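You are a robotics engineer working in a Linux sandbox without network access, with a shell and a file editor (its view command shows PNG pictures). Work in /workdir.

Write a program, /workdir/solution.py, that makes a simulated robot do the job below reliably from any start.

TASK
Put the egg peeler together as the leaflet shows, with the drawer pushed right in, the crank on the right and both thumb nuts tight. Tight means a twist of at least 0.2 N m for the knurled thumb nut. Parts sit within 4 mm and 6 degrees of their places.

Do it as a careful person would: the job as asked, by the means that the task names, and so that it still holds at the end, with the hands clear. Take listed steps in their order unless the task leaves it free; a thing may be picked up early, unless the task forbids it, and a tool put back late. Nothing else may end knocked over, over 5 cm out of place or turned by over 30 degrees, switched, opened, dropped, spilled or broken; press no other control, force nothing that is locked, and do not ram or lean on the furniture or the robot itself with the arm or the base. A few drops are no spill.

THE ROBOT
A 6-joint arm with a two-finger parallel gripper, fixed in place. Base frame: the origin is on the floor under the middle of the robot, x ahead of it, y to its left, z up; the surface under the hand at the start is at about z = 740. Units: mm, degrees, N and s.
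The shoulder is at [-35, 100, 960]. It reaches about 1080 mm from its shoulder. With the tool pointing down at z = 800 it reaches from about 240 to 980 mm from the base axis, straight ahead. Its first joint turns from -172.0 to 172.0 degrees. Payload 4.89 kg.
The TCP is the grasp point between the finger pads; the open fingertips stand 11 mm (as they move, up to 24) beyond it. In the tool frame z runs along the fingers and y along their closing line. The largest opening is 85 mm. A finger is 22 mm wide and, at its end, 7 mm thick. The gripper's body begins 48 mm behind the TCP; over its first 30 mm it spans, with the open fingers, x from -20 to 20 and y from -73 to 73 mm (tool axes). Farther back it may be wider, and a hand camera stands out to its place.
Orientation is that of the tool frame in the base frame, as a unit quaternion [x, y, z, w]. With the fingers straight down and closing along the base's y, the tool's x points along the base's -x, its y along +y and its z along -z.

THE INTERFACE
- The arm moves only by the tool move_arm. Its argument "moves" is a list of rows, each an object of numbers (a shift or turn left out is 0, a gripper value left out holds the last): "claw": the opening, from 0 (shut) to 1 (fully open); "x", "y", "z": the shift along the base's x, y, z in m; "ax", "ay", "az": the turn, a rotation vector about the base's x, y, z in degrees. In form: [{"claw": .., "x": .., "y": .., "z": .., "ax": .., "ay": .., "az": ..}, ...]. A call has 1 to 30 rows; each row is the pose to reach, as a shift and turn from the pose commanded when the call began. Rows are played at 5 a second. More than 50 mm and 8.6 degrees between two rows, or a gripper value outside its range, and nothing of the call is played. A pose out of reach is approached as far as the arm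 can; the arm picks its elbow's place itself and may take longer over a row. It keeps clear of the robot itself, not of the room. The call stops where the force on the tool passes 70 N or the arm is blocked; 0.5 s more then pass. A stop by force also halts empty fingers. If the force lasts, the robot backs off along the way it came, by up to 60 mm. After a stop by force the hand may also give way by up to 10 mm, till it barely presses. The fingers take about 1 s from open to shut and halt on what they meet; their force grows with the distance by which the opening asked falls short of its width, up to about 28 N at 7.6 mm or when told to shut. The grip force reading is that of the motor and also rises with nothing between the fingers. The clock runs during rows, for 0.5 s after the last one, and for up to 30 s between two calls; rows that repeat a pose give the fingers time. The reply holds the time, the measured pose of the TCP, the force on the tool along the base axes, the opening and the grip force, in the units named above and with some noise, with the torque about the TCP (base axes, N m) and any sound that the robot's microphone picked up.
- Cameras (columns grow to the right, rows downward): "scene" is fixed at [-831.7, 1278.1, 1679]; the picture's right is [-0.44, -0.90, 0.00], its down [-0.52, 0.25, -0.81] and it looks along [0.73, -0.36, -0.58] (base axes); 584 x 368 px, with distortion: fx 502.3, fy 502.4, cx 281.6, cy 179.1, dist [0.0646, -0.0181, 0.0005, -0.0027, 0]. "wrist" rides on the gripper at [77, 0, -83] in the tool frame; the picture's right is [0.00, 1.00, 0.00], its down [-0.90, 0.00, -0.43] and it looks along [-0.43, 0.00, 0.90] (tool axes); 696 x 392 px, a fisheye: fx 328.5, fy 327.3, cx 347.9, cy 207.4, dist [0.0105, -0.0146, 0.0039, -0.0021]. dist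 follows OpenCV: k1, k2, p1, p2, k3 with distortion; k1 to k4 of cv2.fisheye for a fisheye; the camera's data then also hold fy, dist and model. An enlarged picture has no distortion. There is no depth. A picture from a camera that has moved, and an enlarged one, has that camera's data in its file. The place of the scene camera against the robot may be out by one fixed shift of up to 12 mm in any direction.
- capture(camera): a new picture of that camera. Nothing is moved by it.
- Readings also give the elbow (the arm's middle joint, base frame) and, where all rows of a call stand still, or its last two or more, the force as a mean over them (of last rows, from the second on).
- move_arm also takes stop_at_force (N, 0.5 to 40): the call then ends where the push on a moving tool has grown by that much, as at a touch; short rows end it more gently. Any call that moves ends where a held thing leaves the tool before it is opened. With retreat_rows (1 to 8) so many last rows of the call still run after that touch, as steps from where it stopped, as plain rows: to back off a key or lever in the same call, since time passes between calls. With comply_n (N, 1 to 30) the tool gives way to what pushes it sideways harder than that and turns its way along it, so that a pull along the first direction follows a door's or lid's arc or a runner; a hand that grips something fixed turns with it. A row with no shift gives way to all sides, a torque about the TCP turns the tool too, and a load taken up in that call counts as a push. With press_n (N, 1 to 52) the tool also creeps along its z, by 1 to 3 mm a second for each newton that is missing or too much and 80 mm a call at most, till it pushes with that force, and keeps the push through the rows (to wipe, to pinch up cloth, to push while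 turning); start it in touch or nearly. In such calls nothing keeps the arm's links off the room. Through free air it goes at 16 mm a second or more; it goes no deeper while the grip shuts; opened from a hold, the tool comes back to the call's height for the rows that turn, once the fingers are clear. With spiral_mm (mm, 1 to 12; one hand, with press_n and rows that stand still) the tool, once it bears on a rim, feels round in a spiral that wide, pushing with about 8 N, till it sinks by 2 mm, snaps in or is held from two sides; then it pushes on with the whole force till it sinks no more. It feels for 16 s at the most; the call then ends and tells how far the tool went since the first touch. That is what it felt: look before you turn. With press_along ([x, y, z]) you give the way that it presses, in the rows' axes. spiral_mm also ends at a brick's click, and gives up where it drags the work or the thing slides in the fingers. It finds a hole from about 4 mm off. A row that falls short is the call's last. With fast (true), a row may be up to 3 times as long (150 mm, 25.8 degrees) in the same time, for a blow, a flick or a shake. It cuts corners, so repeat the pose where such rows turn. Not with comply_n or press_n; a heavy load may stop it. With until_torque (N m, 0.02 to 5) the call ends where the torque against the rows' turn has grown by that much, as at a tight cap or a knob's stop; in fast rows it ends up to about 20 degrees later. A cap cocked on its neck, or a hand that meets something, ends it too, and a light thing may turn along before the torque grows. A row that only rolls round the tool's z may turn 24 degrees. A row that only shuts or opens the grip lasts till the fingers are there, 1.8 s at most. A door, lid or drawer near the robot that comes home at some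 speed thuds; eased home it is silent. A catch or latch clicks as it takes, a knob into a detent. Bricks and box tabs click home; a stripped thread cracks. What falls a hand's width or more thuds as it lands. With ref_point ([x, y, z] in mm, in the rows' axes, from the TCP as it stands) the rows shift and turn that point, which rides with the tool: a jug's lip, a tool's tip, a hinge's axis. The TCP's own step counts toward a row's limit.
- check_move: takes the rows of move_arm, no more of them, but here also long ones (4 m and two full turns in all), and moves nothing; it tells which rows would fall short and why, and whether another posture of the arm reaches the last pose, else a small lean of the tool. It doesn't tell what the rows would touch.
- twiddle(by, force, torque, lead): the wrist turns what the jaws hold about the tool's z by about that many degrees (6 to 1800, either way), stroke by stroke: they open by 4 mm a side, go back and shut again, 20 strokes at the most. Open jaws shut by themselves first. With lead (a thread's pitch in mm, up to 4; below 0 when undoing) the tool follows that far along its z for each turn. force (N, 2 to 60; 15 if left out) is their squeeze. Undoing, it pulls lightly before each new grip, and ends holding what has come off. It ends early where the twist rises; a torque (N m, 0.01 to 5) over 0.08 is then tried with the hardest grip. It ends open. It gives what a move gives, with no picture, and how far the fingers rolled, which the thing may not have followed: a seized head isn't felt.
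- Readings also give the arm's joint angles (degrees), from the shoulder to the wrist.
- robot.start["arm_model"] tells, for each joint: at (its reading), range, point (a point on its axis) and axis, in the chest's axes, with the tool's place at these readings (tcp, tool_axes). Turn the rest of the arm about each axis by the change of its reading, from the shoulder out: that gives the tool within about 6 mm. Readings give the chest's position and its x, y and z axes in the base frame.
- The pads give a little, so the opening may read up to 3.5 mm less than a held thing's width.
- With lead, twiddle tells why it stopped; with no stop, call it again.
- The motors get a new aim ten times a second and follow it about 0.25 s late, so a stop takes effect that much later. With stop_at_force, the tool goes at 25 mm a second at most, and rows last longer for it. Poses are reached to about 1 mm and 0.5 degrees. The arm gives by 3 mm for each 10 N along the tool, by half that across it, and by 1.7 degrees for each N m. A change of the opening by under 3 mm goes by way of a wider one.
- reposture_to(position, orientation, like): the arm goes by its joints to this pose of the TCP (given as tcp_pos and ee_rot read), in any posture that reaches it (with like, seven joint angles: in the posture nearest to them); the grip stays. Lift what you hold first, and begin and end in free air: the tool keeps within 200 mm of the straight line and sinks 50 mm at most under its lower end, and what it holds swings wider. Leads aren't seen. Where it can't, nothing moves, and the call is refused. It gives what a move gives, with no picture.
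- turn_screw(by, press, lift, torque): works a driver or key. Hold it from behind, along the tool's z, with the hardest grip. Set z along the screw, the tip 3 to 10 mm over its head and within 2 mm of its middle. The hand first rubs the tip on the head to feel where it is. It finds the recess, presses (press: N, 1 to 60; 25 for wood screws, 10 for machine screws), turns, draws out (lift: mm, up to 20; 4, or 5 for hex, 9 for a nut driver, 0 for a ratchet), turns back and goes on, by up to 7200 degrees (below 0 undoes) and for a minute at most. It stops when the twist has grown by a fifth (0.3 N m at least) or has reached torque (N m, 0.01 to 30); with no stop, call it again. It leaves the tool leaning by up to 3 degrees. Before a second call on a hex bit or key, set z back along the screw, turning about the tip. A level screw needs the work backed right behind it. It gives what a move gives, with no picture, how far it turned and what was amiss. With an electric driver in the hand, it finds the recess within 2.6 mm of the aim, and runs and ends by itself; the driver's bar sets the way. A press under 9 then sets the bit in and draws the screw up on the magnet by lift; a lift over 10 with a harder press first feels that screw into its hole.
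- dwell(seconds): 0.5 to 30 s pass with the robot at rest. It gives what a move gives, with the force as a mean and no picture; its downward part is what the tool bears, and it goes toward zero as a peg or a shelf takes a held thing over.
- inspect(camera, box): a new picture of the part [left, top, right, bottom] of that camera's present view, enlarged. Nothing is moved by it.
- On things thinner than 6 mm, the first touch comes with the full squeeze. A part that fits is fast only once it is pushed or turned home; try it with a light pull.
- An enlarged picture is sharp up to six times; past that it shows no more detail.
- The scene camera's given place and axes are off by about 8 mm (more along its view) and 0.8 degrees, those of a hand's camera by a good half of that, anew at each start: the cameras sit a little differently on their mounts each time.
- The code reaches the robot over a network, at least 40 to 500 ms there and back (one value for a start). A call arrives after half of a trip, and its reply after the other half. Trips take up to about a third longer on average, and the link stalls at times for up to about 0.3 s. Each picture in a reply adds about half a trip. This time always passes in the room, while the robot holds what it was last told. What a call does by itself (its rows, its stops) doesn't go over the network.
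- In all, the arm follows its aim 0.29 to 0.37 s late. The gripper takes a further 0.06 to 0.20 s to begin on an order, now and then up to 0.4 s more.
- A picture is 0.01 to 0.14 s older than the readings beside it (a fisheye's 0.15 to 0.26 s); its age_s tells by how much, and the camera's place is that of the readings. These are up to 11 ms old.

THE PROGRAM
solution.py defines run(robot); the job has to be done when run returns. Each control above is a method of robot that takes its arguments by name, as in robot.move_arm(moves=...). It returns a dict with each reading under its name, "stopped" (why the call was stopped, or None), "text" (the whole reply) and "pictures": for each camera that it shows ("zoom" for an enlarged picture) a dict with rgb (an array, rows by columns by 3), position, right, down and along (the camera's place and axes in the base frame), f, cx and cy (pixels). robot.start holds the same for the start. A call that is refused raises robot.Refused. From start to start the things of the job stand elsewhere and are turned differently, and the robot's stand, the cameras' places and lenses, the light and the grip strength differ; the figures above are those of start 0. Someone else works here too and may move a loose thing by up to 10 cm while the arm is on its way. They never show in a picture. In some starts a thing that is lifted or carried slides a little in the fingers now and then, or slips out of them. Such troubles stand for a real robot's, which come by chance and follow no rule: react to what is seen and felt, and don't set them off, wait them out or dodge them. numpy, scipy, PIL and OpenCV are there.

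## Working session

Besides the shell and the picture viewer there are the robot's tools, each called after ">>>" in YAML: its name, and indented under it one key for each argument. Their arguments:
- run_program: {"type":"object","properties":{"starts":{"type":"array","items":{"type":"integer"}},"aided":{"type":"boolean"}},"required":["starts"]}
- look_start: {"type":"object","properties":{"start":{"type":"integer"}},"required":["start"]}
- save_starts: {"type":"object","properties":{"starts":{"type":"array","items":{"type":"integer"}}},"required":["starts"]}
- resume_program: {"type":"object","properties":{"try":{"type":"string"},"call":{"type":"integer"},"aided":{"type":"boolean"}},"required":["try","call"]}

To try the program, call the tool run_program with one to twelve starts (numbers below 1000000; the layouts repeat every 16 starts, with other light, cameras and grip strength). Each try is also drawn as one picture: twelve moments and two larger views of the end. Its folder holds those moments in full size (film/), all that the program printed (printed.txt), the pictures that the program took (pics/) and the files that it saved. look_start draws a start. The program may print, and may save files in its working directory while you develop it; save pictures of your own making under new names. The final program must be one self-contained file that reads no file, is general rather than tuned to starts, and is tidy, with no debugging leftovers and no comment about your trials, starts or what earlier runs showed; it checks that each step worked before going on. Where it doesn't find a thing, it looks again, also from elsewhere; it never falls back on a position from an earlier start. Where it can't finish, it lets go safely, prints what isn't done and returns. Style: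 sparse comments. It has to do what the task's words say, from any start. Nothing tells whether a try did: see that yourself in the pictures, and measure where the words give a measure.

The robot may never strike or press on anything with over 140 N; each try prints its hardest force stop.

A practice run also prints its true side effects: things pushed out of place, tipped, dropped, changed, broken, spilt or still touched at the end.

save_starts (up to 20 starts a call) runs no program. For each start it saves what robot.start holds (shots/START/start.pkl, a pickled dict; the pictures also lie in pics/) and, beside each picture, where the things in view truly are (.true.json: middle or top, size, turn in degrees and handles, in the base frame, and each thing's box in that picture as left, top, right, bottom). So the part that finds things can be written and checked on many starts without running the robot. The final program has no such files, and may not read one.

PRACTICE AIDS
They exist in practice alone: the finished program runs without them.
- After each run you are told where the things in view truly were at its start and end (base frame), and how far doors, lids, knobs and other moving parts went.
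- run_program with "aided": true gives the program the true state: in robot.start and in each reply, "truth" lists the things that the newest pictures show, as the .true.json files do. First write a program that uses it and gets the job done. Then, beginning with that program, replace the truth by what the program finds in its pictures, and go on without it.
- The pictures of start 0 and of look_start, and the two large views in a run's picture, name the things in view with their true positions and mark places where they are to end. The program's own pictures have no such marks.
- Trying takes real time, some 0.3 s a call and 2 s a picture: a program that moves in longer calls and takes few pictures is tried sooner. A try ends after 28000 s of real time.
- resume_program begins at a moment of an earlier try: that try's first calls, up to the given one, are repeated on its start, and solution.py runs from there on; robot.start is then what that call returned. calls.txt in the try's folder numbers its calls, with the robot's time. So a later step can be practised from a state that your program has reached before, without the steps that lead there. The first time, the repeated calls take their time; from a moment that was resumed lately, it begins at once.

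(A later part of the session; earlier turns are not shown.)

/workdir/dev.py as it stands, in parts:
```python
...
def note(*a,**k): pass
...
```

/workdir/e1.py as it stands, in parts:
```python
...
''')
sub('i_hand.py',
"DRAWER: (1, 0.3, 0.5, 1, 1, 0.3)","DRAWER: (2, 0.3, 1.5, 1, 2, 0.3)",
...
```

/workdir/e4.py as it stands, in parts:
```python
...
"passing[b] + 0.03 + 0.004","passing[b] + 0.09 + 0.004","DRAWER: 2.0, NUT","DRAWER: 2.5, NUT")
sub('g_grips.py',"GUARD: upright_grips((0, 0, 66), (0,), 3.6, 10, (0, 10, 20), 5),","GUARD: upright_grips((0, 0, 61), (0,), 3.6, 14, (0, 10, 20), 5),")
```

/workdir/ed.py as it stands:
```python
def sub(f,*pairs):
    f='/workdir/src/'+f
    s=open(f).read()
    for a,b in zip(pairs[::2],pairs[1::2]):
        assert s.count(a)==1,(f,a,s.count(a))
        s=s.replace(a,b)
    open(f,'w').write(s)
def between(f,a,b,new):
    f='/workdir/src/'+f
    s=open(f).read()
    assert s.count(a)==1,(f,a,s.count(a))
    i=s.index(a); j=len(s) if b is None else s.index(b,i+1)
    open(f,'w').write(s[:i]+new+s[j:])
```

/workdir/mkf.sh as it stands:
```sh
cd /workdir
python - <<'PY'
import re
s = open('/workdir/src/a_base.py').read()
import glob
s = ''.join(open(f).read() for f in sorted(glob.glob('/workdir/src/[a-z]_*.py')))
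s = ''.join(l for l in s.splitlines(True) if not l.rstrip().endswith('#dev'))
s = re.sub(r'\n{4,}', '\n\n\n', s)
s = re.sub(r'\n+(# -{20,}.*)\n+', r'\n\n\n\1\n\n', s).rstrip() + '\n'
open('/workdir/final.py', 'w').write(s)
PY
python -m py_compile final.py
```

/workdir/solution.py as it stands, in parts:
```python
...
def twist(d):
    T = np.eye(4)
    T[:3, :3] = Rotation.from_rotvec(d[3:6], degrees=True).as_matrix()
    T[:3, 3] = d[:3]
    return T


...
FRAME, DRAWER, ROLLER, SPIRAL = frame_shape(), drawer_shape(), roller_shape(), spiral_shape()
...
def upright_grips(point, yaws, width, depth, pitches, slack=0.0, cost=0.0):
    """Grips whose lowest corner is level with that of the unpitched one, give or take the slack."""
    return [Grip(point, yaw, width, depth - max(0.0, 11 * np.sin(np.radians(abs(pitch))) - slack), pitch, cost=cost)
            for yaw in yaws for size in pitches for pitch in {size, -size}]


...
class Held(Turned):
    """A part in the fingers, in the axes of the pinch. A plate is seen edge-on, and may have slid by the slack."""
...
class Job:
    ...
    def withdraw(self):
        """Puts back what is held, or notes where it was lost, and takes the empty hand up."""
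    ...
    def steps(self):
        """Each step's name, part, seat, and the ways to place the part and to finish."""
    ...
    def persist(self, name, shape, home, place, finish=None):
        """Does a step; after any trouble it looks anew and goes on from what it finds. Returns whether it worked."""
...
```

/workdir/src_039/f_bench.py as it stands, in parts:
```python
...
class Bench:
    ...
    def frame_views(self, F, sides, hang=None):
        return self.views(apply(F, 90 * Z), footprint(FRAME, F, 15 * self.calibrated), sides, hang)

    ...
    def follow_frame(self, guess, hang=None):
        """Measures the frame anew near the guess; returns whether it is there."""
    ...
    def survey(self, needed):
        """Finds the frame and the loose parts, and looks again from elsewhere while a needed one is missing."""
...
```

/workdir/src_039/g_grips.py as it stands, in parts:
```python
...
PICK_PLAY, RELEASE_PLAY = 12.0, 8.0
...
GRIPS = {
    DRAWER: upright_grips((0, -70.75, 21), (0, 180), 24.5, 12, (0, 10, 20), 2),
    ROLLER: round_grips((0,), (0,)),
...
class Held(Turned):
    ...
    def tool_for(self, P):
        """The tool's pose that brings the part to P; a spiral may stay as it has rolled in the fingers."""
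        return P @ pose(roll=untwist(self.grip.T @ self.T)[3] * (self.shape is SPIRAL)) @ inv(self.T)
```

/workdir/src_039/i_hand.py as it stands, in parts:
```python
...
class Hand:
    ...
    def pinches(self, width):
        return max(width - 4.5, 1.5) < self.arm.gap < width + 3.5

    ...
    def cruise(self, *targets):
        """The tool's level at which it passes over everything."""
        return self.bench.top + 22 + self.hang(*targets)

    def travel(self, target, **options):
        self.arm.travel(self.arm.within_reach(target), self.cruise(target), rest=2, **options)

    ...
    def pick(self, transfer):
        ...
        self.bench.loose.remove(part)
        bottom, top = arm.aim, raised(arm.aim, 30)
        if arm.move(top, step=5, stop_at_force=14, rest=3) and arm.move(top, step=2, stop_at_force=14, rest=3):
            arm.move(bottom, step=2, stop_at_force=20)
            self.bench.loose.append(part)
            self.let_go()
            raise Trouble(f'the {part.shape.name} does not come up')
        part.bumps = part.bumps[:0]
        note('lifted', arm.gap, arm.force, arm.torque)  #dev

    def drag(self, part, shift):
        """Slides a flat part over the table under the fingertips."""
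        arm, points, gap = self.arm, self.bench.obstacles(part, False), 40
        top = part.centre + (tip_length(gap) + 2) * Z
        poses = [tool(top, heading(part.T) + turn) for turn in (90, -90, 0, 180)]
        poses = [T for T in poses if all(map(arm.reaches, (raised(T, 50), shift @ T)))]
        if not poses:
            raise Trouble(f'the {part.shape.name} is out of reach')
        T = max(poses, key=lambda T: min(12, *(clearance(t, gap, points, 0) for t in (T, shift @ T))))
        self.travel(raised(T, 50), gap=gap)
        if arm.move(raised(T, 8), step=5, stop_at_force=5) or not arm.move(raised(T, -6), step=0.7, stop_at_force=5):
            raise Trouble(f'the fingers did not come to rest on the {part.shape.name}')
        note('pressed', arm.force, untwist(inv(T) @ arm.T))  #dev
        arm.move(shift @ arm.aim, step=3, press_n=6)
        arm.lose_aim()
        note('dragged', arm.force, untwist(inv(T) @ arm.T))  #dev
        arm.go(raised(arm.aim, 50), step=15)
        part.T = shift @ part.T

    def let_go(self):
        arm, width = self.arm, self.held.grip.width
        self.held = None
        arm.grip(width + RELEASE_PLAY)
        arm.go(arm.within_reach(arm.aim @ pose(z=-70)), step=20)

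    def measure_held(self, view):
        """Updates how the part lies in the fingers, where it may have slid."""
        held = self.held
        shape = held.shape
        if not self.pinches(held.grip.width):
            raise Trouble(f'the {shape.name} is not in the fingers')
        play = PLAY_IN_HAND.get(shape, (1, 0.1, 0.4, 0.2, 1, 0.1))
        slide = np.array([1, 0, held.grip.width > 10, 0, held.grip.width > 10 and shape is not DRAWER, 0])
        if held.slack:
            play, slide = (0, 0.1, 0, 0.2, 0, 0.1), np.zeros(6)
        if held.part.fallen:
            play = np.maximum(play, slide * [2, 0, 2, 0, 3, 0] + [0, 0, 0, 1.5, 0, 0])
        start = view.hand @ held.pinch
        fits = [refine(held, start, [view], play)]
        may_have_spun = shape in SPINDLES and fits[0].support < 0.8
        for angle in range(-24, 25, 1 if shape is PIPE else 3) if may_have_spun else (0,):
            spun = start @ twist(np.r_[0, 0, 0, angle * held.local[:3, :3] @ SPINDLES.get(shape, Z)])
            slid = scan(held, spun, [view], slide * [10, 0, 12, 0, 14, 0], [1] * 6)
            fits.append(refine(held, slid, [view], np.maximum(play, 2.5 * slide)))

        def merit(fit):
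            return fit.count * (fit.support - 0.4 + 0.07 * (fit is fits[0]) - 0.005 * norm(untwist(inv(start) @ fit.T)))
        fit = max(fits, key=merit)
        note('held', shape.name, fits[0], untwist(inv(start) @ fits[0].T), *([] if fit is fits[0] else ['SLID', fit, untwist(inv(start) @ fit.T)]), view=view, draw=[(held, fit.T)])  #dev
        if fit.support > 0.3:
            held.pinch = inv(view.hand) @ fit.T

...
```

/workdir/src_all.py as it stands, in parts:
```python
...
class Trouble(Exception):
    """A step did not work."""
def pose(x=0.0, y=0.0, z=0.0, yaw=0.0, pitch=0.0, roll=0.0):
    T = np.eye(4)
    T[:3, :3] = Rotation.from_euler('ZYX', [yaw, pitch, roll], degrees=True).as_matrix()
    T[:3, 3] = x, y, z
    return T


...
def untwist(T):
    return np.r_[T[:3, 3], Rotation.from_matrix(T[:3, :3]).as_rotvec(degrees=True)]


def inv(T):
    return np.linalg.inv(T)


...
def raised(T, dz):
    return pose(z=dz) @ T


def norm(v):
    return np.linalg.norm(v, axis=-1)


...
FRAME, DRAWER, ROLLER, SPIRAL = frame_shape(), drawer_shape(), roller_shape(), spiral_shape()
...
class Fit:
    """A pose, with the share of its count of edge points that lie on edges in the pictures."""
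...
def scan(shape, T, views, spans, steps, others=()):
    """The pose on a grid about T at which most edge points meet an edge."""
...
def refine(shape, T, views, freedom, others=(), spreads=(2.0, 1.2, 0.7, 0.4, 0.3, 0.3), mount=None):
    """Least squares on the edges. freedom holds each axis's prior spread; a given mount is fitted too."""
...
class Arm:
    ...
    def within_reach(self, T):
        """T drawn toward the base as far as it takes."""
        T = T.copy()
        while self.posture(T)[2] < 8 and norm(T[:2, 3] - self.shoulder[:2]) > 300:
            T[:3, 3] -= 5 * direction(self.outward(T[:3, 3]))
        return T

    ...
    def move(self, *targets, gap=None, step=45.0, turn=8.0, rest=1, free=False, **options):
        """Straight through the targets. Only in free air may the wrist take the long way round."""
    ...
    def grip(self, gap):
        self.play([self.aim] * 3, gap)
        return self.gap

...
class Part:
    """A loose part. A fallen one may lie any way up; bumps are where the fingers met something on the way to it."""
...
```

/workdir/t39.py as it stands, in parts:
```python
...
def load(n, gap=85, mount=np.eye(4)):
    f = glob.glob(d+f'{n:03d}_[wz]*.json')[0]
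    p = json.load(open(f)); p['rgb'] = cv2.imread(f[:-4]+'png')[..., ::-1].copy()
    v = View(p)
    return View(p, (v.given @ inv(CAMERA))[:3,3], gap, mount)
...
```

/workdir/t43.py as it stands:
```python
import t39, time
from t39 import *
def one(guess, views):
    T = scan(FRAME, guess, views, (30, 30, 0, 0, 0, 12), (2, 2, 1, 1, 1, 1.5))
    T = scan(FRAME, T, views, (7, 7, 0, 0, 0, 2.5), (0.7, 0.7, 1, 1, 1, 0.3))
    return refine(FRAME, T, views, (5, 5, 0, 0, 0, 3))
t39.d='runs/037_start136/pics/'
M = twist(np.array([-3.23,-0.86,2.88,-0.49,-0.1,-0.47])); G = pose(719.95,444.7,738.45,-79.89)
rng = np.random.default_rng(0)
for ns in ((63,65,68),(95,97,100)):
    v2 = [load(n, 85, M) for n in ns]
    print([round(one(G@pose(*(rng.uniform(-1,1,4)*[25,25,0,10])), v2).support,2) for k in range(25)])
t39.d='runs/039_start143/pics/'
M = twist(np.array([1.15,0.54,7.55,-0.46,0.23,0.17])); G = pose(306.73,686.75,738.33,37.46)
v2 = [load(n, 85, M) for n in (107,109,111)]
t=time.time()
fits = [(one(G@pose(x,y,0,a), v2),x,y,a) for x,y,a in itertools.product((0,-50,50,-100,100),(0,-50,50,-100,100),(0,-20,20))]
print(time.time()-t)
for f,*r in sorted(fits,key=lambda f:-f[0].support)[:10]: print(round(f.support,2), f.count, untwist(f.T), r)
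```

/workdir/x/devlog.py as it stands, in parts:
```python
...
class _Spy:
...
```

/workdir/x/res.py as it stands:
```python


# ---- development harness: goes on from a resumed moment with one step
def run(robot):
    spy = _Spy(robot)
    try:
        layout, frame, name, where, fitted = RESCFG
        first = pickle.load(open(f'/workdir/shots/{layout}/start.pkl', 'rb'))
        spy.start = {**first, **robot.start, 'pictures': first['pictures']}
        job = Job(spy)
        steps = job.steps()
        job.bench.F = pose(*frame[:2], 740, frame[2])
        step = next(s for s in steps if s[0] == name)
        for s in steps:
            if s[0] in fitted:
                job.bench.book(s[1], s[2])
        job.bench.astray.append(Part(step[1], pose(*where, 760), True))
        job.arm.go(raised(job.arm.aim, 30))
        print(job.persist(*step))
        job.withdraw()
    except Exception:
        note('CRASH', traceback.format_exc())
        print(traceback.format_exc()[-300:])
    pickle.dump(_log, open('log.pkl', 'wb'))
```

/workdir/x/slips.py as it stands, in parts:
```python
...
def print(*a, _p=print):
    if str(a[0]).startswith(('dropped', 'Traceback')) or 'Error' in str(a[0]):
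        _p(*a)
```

```bash
cd /workdir; python - <<'E'
from ed import *
between('f_bench.py', '    def follow_frame(', '    def survey(', '''    def follow_frame(self, guess, hang=None):
        """Measures the frame anew, at the guess or else about it; returns whether it is there."""
        views, best = self.frame_views(guess, ((-75, 0, 230), (0, -10, 260), (75, 0, 230)), hang), Fit(guess)
        shifts = (0, -50, 50, -100, 100)
        for x, y, yaw in itertools.product(shifts, shifts, (0, -20, 20)):
            T = guess @ pose(x, y, 0, yaw)
            for reach, turn in ((30, 12), (30, 6), (7, 2.4)):
                T = scan(FRAME, T, views, (reach, reach, 0, 0, 0, turn), (reach / 14, reach / 14, 1, 1, 1, turn / 8))
            fit = refine(FRAME, T, views, (5, 5, 0, 0, 0, 3), [(shape, T @ seat) for shape, seat in self.fitted])
            best = max(best, fit, key=lambda fit: fit.support * (fit.count > 400))
            if best.support > 0.6:
                break
        note('follow', best, untwist(inv(guess) @ best.T), x, y, yaw)  #dev
        if best.support > 0.48:
            self.F = best.T
        return best.support > 0.48

''')
E
sed -i 's/^    T = scan(FRAME, guess, views, (30, 30.*/    T = guess\n    for reach, turn in ((30, 12), (30, 6), (7, 2.4)): T = scan(FRAME, T, views, (reach, reach, 0, 0, 0, turn), (reach \/ 14, reach \/ 14, 1, 1, 1, turn \/ 8))/; /(7, 7, 0, 0, 0, 2.5)/d' t43.py; python t43.py; grep -h "held shell drawer" runs/0[23]*/log.txt | cut -c13-170 | sort -k4 | head -80
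```

```text
[0.8, 0.8, 0.8, 0.8, 0.41, 0.8, 0.8, 0.8, 0.8, 0.8, 0.8, 0.8, 0.8, 0.8, 0.8, 0.8, 0.8, 0.8, 0.8, 0.8, 0.8, 0.8, 0.8, 0.8, 0.8]
[0.82, 0.82, 0.83, 0.82, 0.82, 0.82, 0.83, 0.82, 0.83, 0.83, 0.82, 0.83, 0.83, 0.82, 0.82, 0.83, 0.83, 0.82, 0.82, 0.82, 0.83, 0.82, 0.82, 0.82, 0.82]
26.379234790802002
0.82 2145 [360.67 773.5  738.33   0.    -0.    52.8 ] [100, 50, 0]
0.82 2145 [360.67 773.49 738.33   0.    -0.    52.8 ] [50, 50, 20]
0.82 2145 [360.67 773.49 738.33   0.    -0.    52.8 ] [100, 50, 20]
0.82 2145 [360.67 773.5  738.33   0.    -0.    52.8 ] [100, 0, 20]
0.82 2145 [360.67 773.5  738.33   0.    -0.    52.8 ] [100, 0, 0]
0.39 1410 [225.28 595.11 738.33  -0.    -0.    52.8 ] [-100, -50, 20]
0.31 2123 [356.38 779.05 738.33  -0.    -0.    49.24] [50, 50, 0]
0.28 2261 [334.55 793.44 738.33   0.    -0.    52.86] [100, 100, 20]
0.24 2298 [337.65 743.12 738.33   0.    -0.    52.84] [0, 50, 20]
0.23 1443 [207.32 608.78 738.33  -0.     0.    52.85] [-100, 0, 0]
held shell drawer <0.24 n139> [ 0.35 -0.11  0.93 -0.06 -0.02  0.04] SLID <0.75 n160> [ 0.34 -0.12 11.12  0.19 -0.11 -0.14] #3
held shell drawer <0.36 n123> [-0.74  0.1  -0.38  0.27  0.37  0.1 ] SLID <0.61 n138> [ 0.24 -0.19  6.58 -0.17 -0.22 -0.1 ] #1
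held shell drawer <0.43 n163> [ 1.43 -0.15  1.75 -0.12 -0.03 -0.01] SLID <0.72 n174> [-0.02 -0.09  5.21  0.54 -0.07 -0.03] #5
held shell drawer <0.45 n123> [-0.11  0.34  0.61 -0.07 -0.39  0.18] SLID <0.74 n133> [-3.59 -0.14  8.97 -0.53  0.56 -0.  ] #8
held shell drawer <0.51 n120> [ 0.49 -0.1   0.36  0.23 -0.12 -0.12] #6
held shell drawer <0.53 n106> [ 0.31 -0.04 -0.29 -0.12  0.02  0.03] #1
held shell drawer <0.53 n143> [-0.25 -0.07  0.21 -0.08  0.07 -0.13] #1
held shell drawer <0.55 n128> [ 1.08  0.1   1.77 -0.28 -0.12  0.03] #6
held shell drawer <0.55 n131> [ 0.4  -0.1  -0.12  0.24  0.01 -0.05] #1
held shell drawer <0.56 n124> [-0.49  0.31  0.84 -0.27 -0.53  0.17] SLID <0.75 n128> [-2.42 -0.05  6.18 -0.61  0.62  0.1 ] #5
held shell drawer <0.57 n118> [ 0.36  0.01 -0.24 -0.13 -0.04  0.1 ] #1
held shell drawer <0.58 n117> [ 0.15 -0.14 -0.63 -0.03 -0.01 -0.05] #2
held shell drawer <0.58 n118> [-0.08  0.02  0.26 -0.13 -0.06  0.  ] #1
held shell drawer <0.58 n132> [-0.18  0.02  0.28  0.19 -0.05  0.02] #2
held shell drawer <0.58 n132> [-0.37 -0.06  0.73 -0.61 -0.3   0.04] SLID <0.72 n138> [ 0.33 -0.28  3.43 -0.25 -0.27 -0.03] #1
held shell drawer <0.59 n112> [ 0.01 -0.14  0.12  0.03  0.05 -0.09] #1
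held shell drawer <0.59 n113> [ 0.22 -0.05 -0.19 -0.04 -0.   -0.06] #1
held shell drawer <0.59 n123> [ 0.17 -0.03  0.03  0.26 -0.06  0.  ] #8
held shell drawer <0.60 n117> [ 0.17 -0.16 -0.02  0.23  0.05 -0.26] #1
held shell drawer <0.60 n123> [ 0.71 -0.05 -0.14 -0.05  0.11 -0.05] #7
held shell drawer <0.60 n135> [ 0.66  0.02 -0.19 -0.01 -0.02  0.03] #1
held shell drawer <0.61 n123> [ 0.65 -0.04  0.13  0.04 -0.06  0.11] #1
held shell drawer <0.61 n133> [-0.01 -0.05 -0.01 -0.17  0.05  0.05] #1
held shell drawer <0.61 n143> [ 0.51 -0.12 -0.53 -0.24 -0.06 -0.11] #1
held shell drawer <0.62 n110> [ 0.12  0.02  0.08 -0.03 -0.03 -0.01] #1
held shell drawer <0.62 n123> [ 0.16 -0.09 -0.5  -0.02 -0.04  0.  ] #2
held shell drawer <0.62 n128> [-0.06 -0.17  0.44  0.04  0.02 -0.13] #1
held shell drawer <0.62 n142> [ 0.38 -0.12 -0.71 -0.19 -0.02 -0.07] #1
held shell drawer <0.62 n143> [ 0.37 -0.13 -0.53 -0.22 -0.06 -0.09] #1
held shell drawer <0.63 n124> [ 0.29 -0.23 -0.56 -0.3  -0.04 -0.06] #1
held shell drawer <0.63 n180> [ 0.96 -0.06 -1.14 -0.69  0.12  0.03] SLID <0.79 n183> [ 3.93 -0.2  -0.09 -0.27 -0.15 -0.02] #4
held shell drawer <0.63 n181> [ 1.01  0.04 -0.46 -0.59 -0.25  0.03] SLID <0.87 n184> [ 4.29 -0.22  2.73 -0.17 -0.16 -0.03] #12
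held shell drawer <0.64 n111> [ 0.46  0.03  0.03 -0.13 -0.08  0.05] #1
held shell drawer <0.64 n125> [-0.02 -0.04  0.11  0.03  0.06  0.06] #2
held shell drawer <0.64 n127> [ 0.74 -0.1  -0.55 -0.12  0.03 -0.08] #1
held shell drawer <0.64 n128> [ 0.03 -0.22 -0.48 -0.19 -0.04 -0.2 ] #3
held shell drawer <0.64 n144> [ 0.36 -0.07  0.13  0.13 -0.02  0.06] #1
held shell drawer <0.65 n133> [ 0.02 -0.07 -0.11  0.17  0.05  0.  ] #1
held shell drawer <0.65 n153> [ 0.41 -0.18 -0.19 -0.11 -0.07 -0.02] #8
held shell drawer <0.65 n161> [ 0.01 -0.15 -0.04 -0.12 -0.03 -0.14] #1
held shell drawer <0.66 n104> [ 0.28 -0.13  0.03  0.18 -0.05 -0.1 ] #1
held shell drawer <0.66 n116> [ 0.72 -0.07 -0.14  0.12 -0.07 -0.13] #1
held shell drawer <0.66 n137> [ 0.51 -0.04 -0.14  0.43  0.24 -0.02] #1
held shell drawer <0.67 n114> [-0.01 -0.16  0.3   0.03  1.42 -0.03] #9
held shell drawer <0.68 n116> [ 0.06 -0.07  0.04  0.04  0.26  0.1 ] #5
held shell drawer <0.68 n140> [ 0.47  0.12 -0.08 -0.01 -0.05  0.13] #7
held shell drawer <0.69 n114> [ 0.24 -0.13 -0.38 -0.14  0.54  0.03] #3
held shell drawer <0.70 n112> [ 0.31 -0.17  0.16  0.26  0.18 -0.16] #1
held shell drawer <0.70 n131> [ 0.32 -0.01  0.04 -0.14 -0.01 -0.02] #2
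held shell drawer <0.70 n135> [ 0.5  -0.08 -0.08 -0.12 -0.11  0.14] #1
held shell drawer <0.72 n112> [-0.06 -0.14  0.13  0.07  0.53 -0.07] #10
held shell drawer <0.72 n115> [-0.02 -0.16  0.31  0.05  1.45 -0.06] #1
held shell drawer <0.73 n115> [ 0.55 -0.11 -0.16 -0.1  -0.01 -0.15] SLID <0.82 n117> [ 0.17 -0.18  0.66  0.04  0.14 -0.14] #1
held shell drawer <0.74 n136> [ 0.43 -0.14 -0.63 -0.09  0.26 -0.01] #1
held shell drawer <0.74 n153> [ 0.19 -0.1  -0.25 -0.02  0.12 -0.14] #7
held shell drawer <0.74 n157> [-0.1  -0.14 -0.25 -0.02  0.13 -0.06] #1
held shell drawer <0.74 n160> [ 0.11 -0.09 -0.31  0.03 -0.1   0.06] #1
held shell drawer <0.75 n121> [-0.14  0.03 -0.04 -0.19  0.01  0.03] #2
held shell drawer <0.75 n132> [ 0.37 -0.14 -0.07 -0.14  0.2  -0.09] #1
held shell drawer <0.75 n137> [ 0.64 -0.1   0.15  0.12 -0.17  0.01] #1
held shell drawer <0.76 n121> [-0.31 -0.07  0.35  0.02  0.7  -0.08] #1
held shell drawer <0.76 n124> [ 0.07 -0.2  -0.12 -0.25 -0.09 -0.12] #7
held shell drawer <0.76 n143> [ 0.32 -0.16  0.36  0.14  0.01 -0.16] #8
held shell drawer <0.77 n123> [-0.85 -0.04  1.09 -0.26 -0.41  0.12] #7
held shell drawer <0.77 n132> [-0.18  0.05  0.37  0.13  0.86  0.05] #10
held shell drawer <0.78 n121> [-0.4   0.01  0.53 -0.17  0.96  0.06] #7
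held shell drawer <0.78 n121> [-0.58 -0.04  0.44 -0.02  0.97 -0.03] #4
held shell drawer <0.78 n133> [-0.23  0.05  0.14  0.1   0.93  0.03] #18
held shell drawer <0.78 n182> [-0.03 -0.09  0.03  0.   -0.01 -0.01] #6
held shell drawer <0.78 n183> [-0.02 -0.02  0.02  0.    0.01  0.  ] #8
held shell drawer <0.84 n184> [-0.02 -0.02  0.03  0.03 -0.02 -0.02] #16
held shell drawer <0.85 n184> [-0.02 -0.09  0.04  0.   -0.04  0.01] #14
```

```bash
cd /workdir; python - <<'E'
from ed import *
sub('g_grips.py', "(0, 180), 24.5, 12, (0, 10, 20), 2)", "(0, 180), 24.5, 14.5, (0, 10, 20), 1)")
sub('i_hand.py', """        note('lifted', arm.gap, arm.force, arm.torque)  #dev
""", """        note('lifted', arm.gap, arm.force, arm.torque)  #dev
        self.check_hold()

    def check_hold(self):
        \"\"\"In free air: a part that hangs askew is taken back to where it lay, and let go once it bears there.\"\"\"
        arm, held = self.arm, self.held
        if self.pinches(held.grip.width):
            return
        note('askew', arm.gap, held.grip.width, arm.force)  #dev
        if arm.grip(0) < 1.5:
            raise Trouble(f'the {held.shape.name} is not in the fingers')
        back = held.tool_for(held.part.T)
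        if norm((arm.aim - back)[:2, 3]) > 10:
            arm.travel(arm.within_reach(raised(back, 100)), self.cruise(back) + 70)
        arm.move(back, step=5, stop_at_force=6)
        note('eased down', untwist(inv(back) @ arm.T), arm.gap, arm.force)  #dev
        self.bench.astray.append(Part(held.shape, held.part.T, True))
        self.let_go()
        raise Trouble(f'the {held.shape.name} hung askew in the fingers')
""",
"""        arm, width = self.arm, self.held.grip.width
        self.held = None
        arm.grip(width + RELEASE_PLAY)
""", """        arm, width = self.arm, max(self.held.grip.width, self.arm.gap - 1)
        self.held = None
        arm.grip(width + RELEASE_PLAY)
""",
"""        held = self.held
        shape = held.shape
        if not self.pinches(held.grip.width):
            raise Trouble(f'the {shape.name} is not in the fingers')
""", """        self.check_hold()
        held, shape = self.held, self.held.shape
""")
import cv2
im=cv2.imread('runs/039_start143/film/03_138s.png'); print(im.shape)
h,w=im.shape[:2]
a=cv2.imread('runs/039_start143/film/02_91s.png')
import numpy as np
cv2.imwrite('v/a.png',np.hstack([cv2.resize(i[int(.25*h):int(.75*h),int(.35*w):int(.75*w)],None,fx=3,fy=3,interpolation=cv2.INTER_CUBIC) for i in (a,im)]))
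E
grep -n "DRAWER\]" src/*.py
```

```text
(400, 640, 3)
```

View /workdir/v/a.png

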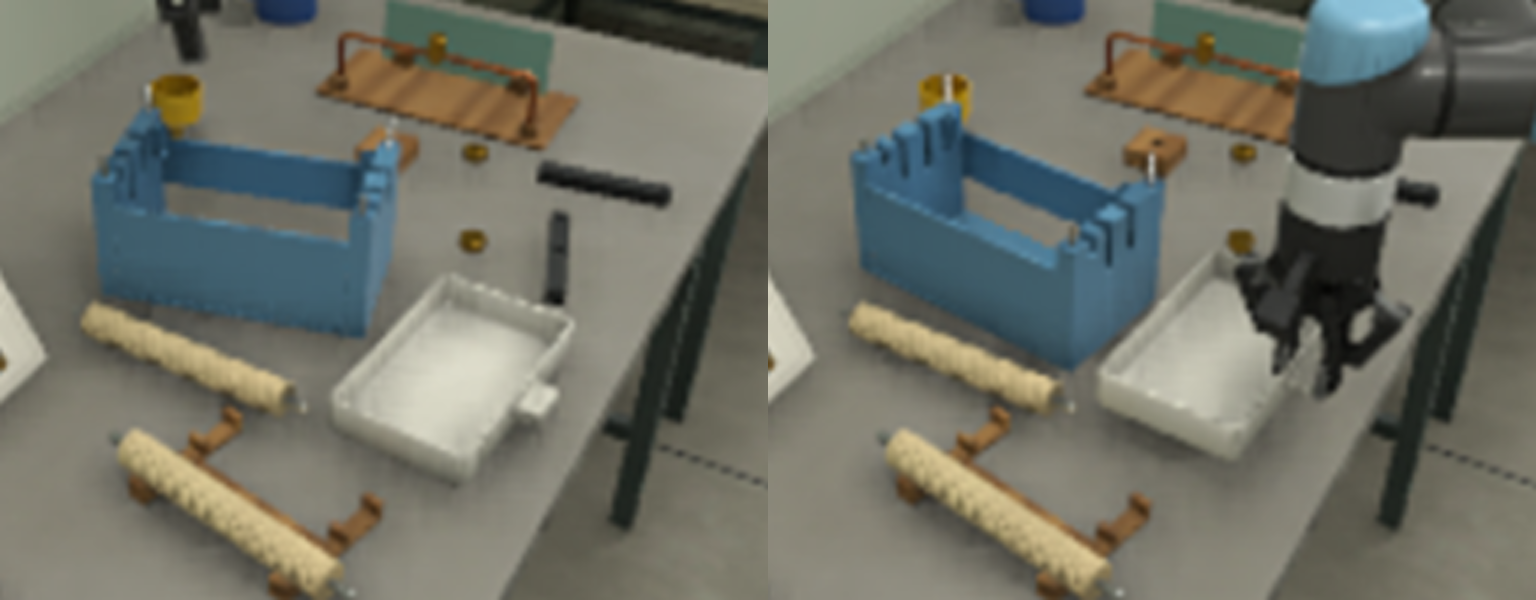

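```bash
cd /workdir; cat > x/res143.py <<'E'


def run(robot):
    spy = _Spy(robot)
    try:
        st = pickle.load(open('/workdir/shots/143/start.pkl', 'rb'))
        spy.start = dict(robot.start); spy.start['pictures'] = st['pictures']; spy.start['arm_model'] = st['arm_model']
        job = Job(spy)
        job.arm.mount = twist(np.array([1.15,0.54,7.55,-0.46,0.23,0.17]))
        job.bench.F, job.bench.calibrated = pose(306.73,686.75,738.33,37.46), True
        job.hand.held = Held(Part(DRAWER, pose(114.5,543.5,738.33,-49) @ pose(0,11)), upright_grips((0, -70.75, 21), (0,), 24.5, 12, (0,), 2)[0])
        note('gap', job.arm.gap, robot.start['finger_force'])
        try:
            job.hand.check_hold()
        except Trouble as t:
            note('T', t)
        job.withdraw()
        print(job.persist(*job.steps()[0]))
        job.withdraw()
    except Exception:
        note('CRASH', traceback.format_exc())
        print(traceback.format_exc()[-300:])
    pickle.dump(_log, open('log.pkl', 'wb'))
E
cat src/[a-z]_*.py x/devlog.py x/res143.py > solution.py; cat mkr.sh
```

```text
cat src/[a-z]_*.py x/devlog.py > solution.py; sed "s/RESCFG/$1/" x/res.py >> solution.py; sed -i "s/^BAR_PLAY, TIGHT, ATTEMPTS = 0.6, 0.3, 7/BAR_PLAY, TIGHT, ATTEMPTS = 0.6, 0.3, 3/" solution.py
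```

>>> save_starts:
  starts: [143]

```text
shots/143: start.pkl, pics/000_scene.true.json, pics/000_wrist.true.json
```

>>> resume_program:
  try: "039_start143"
  call: 63
  aided: true

```text
start 143: the program ran to its end; ended at 384 s after 90 calls; force stops 0; side effects: none; picture: runs/041_start143/film.png
truly, at the start (base frame, mm): egg peeler frame middle [361.0, 650.0, 817.0], turned 119.0 degrees; shell drawer middle [114.0, 543.0, 757.0], turned -49.0 degrees; rubber roller middle [18.0, 767.0, 761.0], turned 33.0 degrees; rubber roller middle [200.0, 758.0, 755.0], turned -137.0 degrees; feed spiral with crank middle [-82.0, 864.0, 752.0], turned 57.0 degrees; bearing bar middle [264.0, 390.0, 748.0], turned -117.0 degrees; bearing bar middle [367.0, 291.0, 748.0], turned 143.0 degrees; copper spray pipe middle [557.0, 404.0, 790.0], turned 47.0 degrees; water funnel middle [576.0, 685.0, 773.0], turned 81.0 degrees; splash guard middle [624.0, 341.0, 783.0], turned 47.0 degrees; knurled thumb nut middle [305.0, 458.0, 747.0], turned -85.0 degrees; knurled thumb nut middle [455.0, 394.0, 747.0], turned -20.0 degrees; drying stand middle [590.0, 373.0, 752.0], turned -43.0 degrees; funnel block middle [481.0, 481.0, 750.0], turned -45.0 degrees
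truly, at the end (base frame, mm): egg peeler frame middle [398.0, 699.0, 817.0], turned -59.0 degrees; shell drawer middle [389.0, 694.0, 765.0], turned -59.0 degrees; rubber roller middle [18.0, 767.0, 761.0], turned 33.0 degrees; rubber roller middle [200.0, 758.0, 755.0], turned -137.0 degrees; feed spiral with crank middle [-82.0, 864.0, 752.0], turned 57.0 degrees; bearing bar middle [264.0, 390.0, 748.0], turned -117.0 degrees; bearing bar middle [367.0, 291.0, 748.0], turned 143.0 degrees; copper spray pipe middle [557.0, 404.0, 790.0], turned 47.0 degrees; water funnel middle [576.0, 685.0, 773.0], turned 81.0 degrees; splash guard middle [624.0, 341.0, 783.0], turned 47.0 degrees; knurled thumb nut middle [305.0, 458.0, 747.0], turned -85.0 degrees; knurled thumb nut middle [455.0, 394.0, 747.0], turned -20.0 degrees; funnel block middle [481.0, 481.0, 750.0], turned -45.0 degrees
True
```

```bash
cd /workdir; cut -c1-210 runs/041_start143/log.txt; cat chk.py
```

```text
   0    0.0 gap 32.10 40.90
   0    0.0 askew 32.10 24.50 [ 0.  -0.1 -1.3]
   3  153.2 eased down [ -1.12   0.22 -11.56  -0.68   0.44   0.03] 25.40 [ 0.1 -0.6  1.8]
   5  156.2 T the shell drawer hung askew in the fingers
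  32  197.9 follow <0.73 n2136> [94.02 35.58  0.    0.   -0.   15.29] 50 0 0
  32  197.9 loose [('water funnel', [577.0, 684.6, 738.3, 0.0]), ('shell drawer', [123.5, 551.5, 738.3, -48.5]), ('rubber roller', [200.8, 758.3, 753.3, 43.1]), ('rubber roller', [18.8, 767.0, 759.6, 33.8]), ('
  32  197.9 seek wide shell drawer <0.65 n922> 0.18 [115.99 544.24 765.07] 0.54
  40  245.7 seek close shell drawer <0.88 n1294> 0.53 [115.23 543.98 764.38] [0. 0. 1.] #0
  40  245.7   also #1
  40  245.7   also #2
  40  245.7   also #3
  40  245.7 STEP drawer
  40  245.7 plan 2.49 [-1, -1, -1, -1, -1, -1, -1, -1, -1, -1, -1, -1, -1, -1, -1] []
  40  245.7 turn -1 10 15 [-60.  -0.   0.] [  0. -63.  90.]
  53  296.1 follow <0.71 n2474> [-1.14 -0.02  0.    0.    0.    0.94] 0 0 0
  53  296.1 plan 1.46 [-1, -1, -1, -1, -1] []
  53  296.1 turn -1 5 5 [120.  -0.   0.] [ 0. 63. 90.]
  64  326.4 follow <0.77 n2654> [-1.55  0.36  0.    0.    0.    0.01] 0 0 0
  64  326.4 plan 0.00 [] []
  64  326.4 take shell drawer 0.25 0 [131.38  -0.     0.  ] [121.2   0.   -0. ]
  66  330.2 spot shell drawer <0.80 n293> [ 0.04  0.61  0.    0.   -0.   -0.13] #4
  68  334.6 descend None [-0.35 -0.66  0.44 -0.   -0.   -0.08] [-0.2 -0.1  1. ]
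  69  336.5 grip 24.90 24.50 40.90 [-0.07 -0.05  0.28]
  70  338.9 lifted 24.90 [-0.37 -0.07 -1.53] [-0.02  0.03  0.01]
  72  342.2 held shell drawer <0.65 n106> [ 0.2  -0.04 -0.73 -0.13  0.09 -0.08] #5
  72  342.2 frame <0.47 n16> [ 0.32 -0.23 -0.   -0.   -0.    0.01] #6
  75  351.3 drawer in -62 [  0.42 -61.55  10.82   0.07  -0.03  -0.2 ] [-0.2 -0.3 -1.8]
  83  373.2 drawer pushed [-0.33 -0.33  0.23  0.02  0.23  0.37] [-0.9 -1.1 -0.8]
  89  380.3 confirm shell drawer <0.62 n360> [-0.56  0.29  0.42  0.1   0.39  0.07] 0.60 #7
  89  380.3   second #8
import sys,numpy as np
NOM=dict(dr=[(0,-10.8,765)],ro=[(0,16.5,825),(0,-16.5,825)],sp=[(25.5,39,832.5)],ba=[(112,0,873),(-112,0,873)],pi=[(0,0,909.5)],fu=[(0,0,971)],gu=[(0,-40,873)],nu=[(112,-55,888),(-112,-55,888)])
order='dr ro ro sp ba ba pi fu gu nu nu'.split()
for line in sys.stdin:
    s,*rest=line.split('|'); rows=[list(map(float,r.split())) for r in rest]
    f=rows[0]; a=np.radians(f[3]); R=np.array([[np.cos(a),np.sin(a)],[-np.sin(a),np.cos(a)]])
    out=[]
    for k,r in zip(order,rows[1:]):
        p=np.r_[R@(np.array(r[:2])-f[:2]),r[2]]
        d=min(np.linalg.norm(p-n) for n in NOM[k])
        t=0 if len(r)<4 else abs((r[3]-f[3]+180)%360-180) if k in('dr','sp') else abs((r[3]-f[3]+90)%180-90)
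        out.append((k,d,t))
    print(s,' '.join(f'{k}{d:.1f}' for k,d,t in out),'max turn',max(t for *_,t in out))
```

```bash
cd /workdir; python chk.py <<'E'
142|331 700 817 -47|323 692 765 -47|343 710 825 133|319 688 825 133|375 712 833 -47|255 782 873 133|407 617 873 133|331 699 910 133|331 699 971|302 673 873 133|214 744 888|367 580 888
144|261 784 817 -51|252 778 765 -51|274 796 825 129|248 775 825 129|302 789 833 -51|191 871 873 -51|331 696 873 129|261 784 909 129|261 785 971|230 759 873 129|288 663 888|148 837 888
145|394 746 817 21|398 736 765 21|388 761 825 21|400 730 825 21|405 788 833 21|291 705 873 22|499 787 873 22|395 746 909 -158|395 746 971|411 710 873 21|310 654 888|519 736 888
146|289 765 817 -59|279 760 765 -59|302 774 825 121|275 758 825 121|331 762 833 -59|347 669 873 121|232 861 873 -59|290 765 909 121|290 765 971|255 745 873 121|299 641 888|184 834 888
147|327 762 817 -29|322 752 765 -29|319 748 825 151|335 776 825 151|365 779 833 -29|229 816 873 150|425 706 873 -30|327 761 909 151|327 761 971|307 726 873 151|397 659 888|202 769 888
148|748 409 817 -49|739 402 765 -49|760 419 825 -49|736 399 825 -49|796 420 833 -49|822 324 873 -49|675 493 873 -49|749 409 909 131|749 409 971|717 383 873 -49|780 289 888|633 457 888
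149|326 776 817 -20|322 766 765 -20|319 761 825 -20|330 792 825 -20|360 801 833 -20|221 814 873 -20|432 739 873 -20|326 777 909 160|325 777 971|313 739 873 -20|202 762 888|413 687 888
E
sh mkf.sh && cp final.py solution.py && cp final.py sol_042_final.py && rm -rf src_042 && cp -r src src_042; python lint.py final.py | tail -4; grep -n "note(\|traceback\|open(\|pickle\|truth" solution.py
```

```text
142 dr0.6 ro1.3 ro0.8 sp4.5 ba0.4 ba1.2 pi1.1 fu1.0 gu0.4 nu0.6 nu0.6 max turn 0.0
144 dr1.0 ro1.6 ro1.4 sp5.4 ba0.5 ba1.1 pi0.5 fu1.0 gu0.2 nu1.0 nu0.6 max turn 0.0
145 dr0.2 ro0.4 ro0.6 sp3.8 ba1.8 ba1.0 pi1.1 fu1.0 gu3.0 nu1.0 nu1.4 max turn 1.0
146 dr0.9 ro1.2 ro1.5 sp4.8 ba0.3 ba0.7 pi1.1 fu1.0 gu0.7 nu0.6 nu1.3 max turn 0.0
147 dr0.6 ro0.4 ro0.4 sp5.8 ba0.3 ba1.7 pi1.1 fu1.0 gu1.2 nu1.4 nu0.9 max turn 1.0
148 dr0.9 ro0.9 ro0.9 sp5.0 ba0.7 ba0.7 pi1.1 fu1.0 gu0.8 nu0.6 nu0.4 max turn 0.0
149 dr0.3 ro1.4 ro1.7 sp4.4 ba0.4 ba1.5 pi1.1 fu1.4 gu0.9 nu0.6 nu1.1 max turn 0.0
unused globals ['run']
unused attrs ['__iter__']
unknown attrs ['CELL', 'HALF', 'TURN', 'TURNS']
long lines []
```

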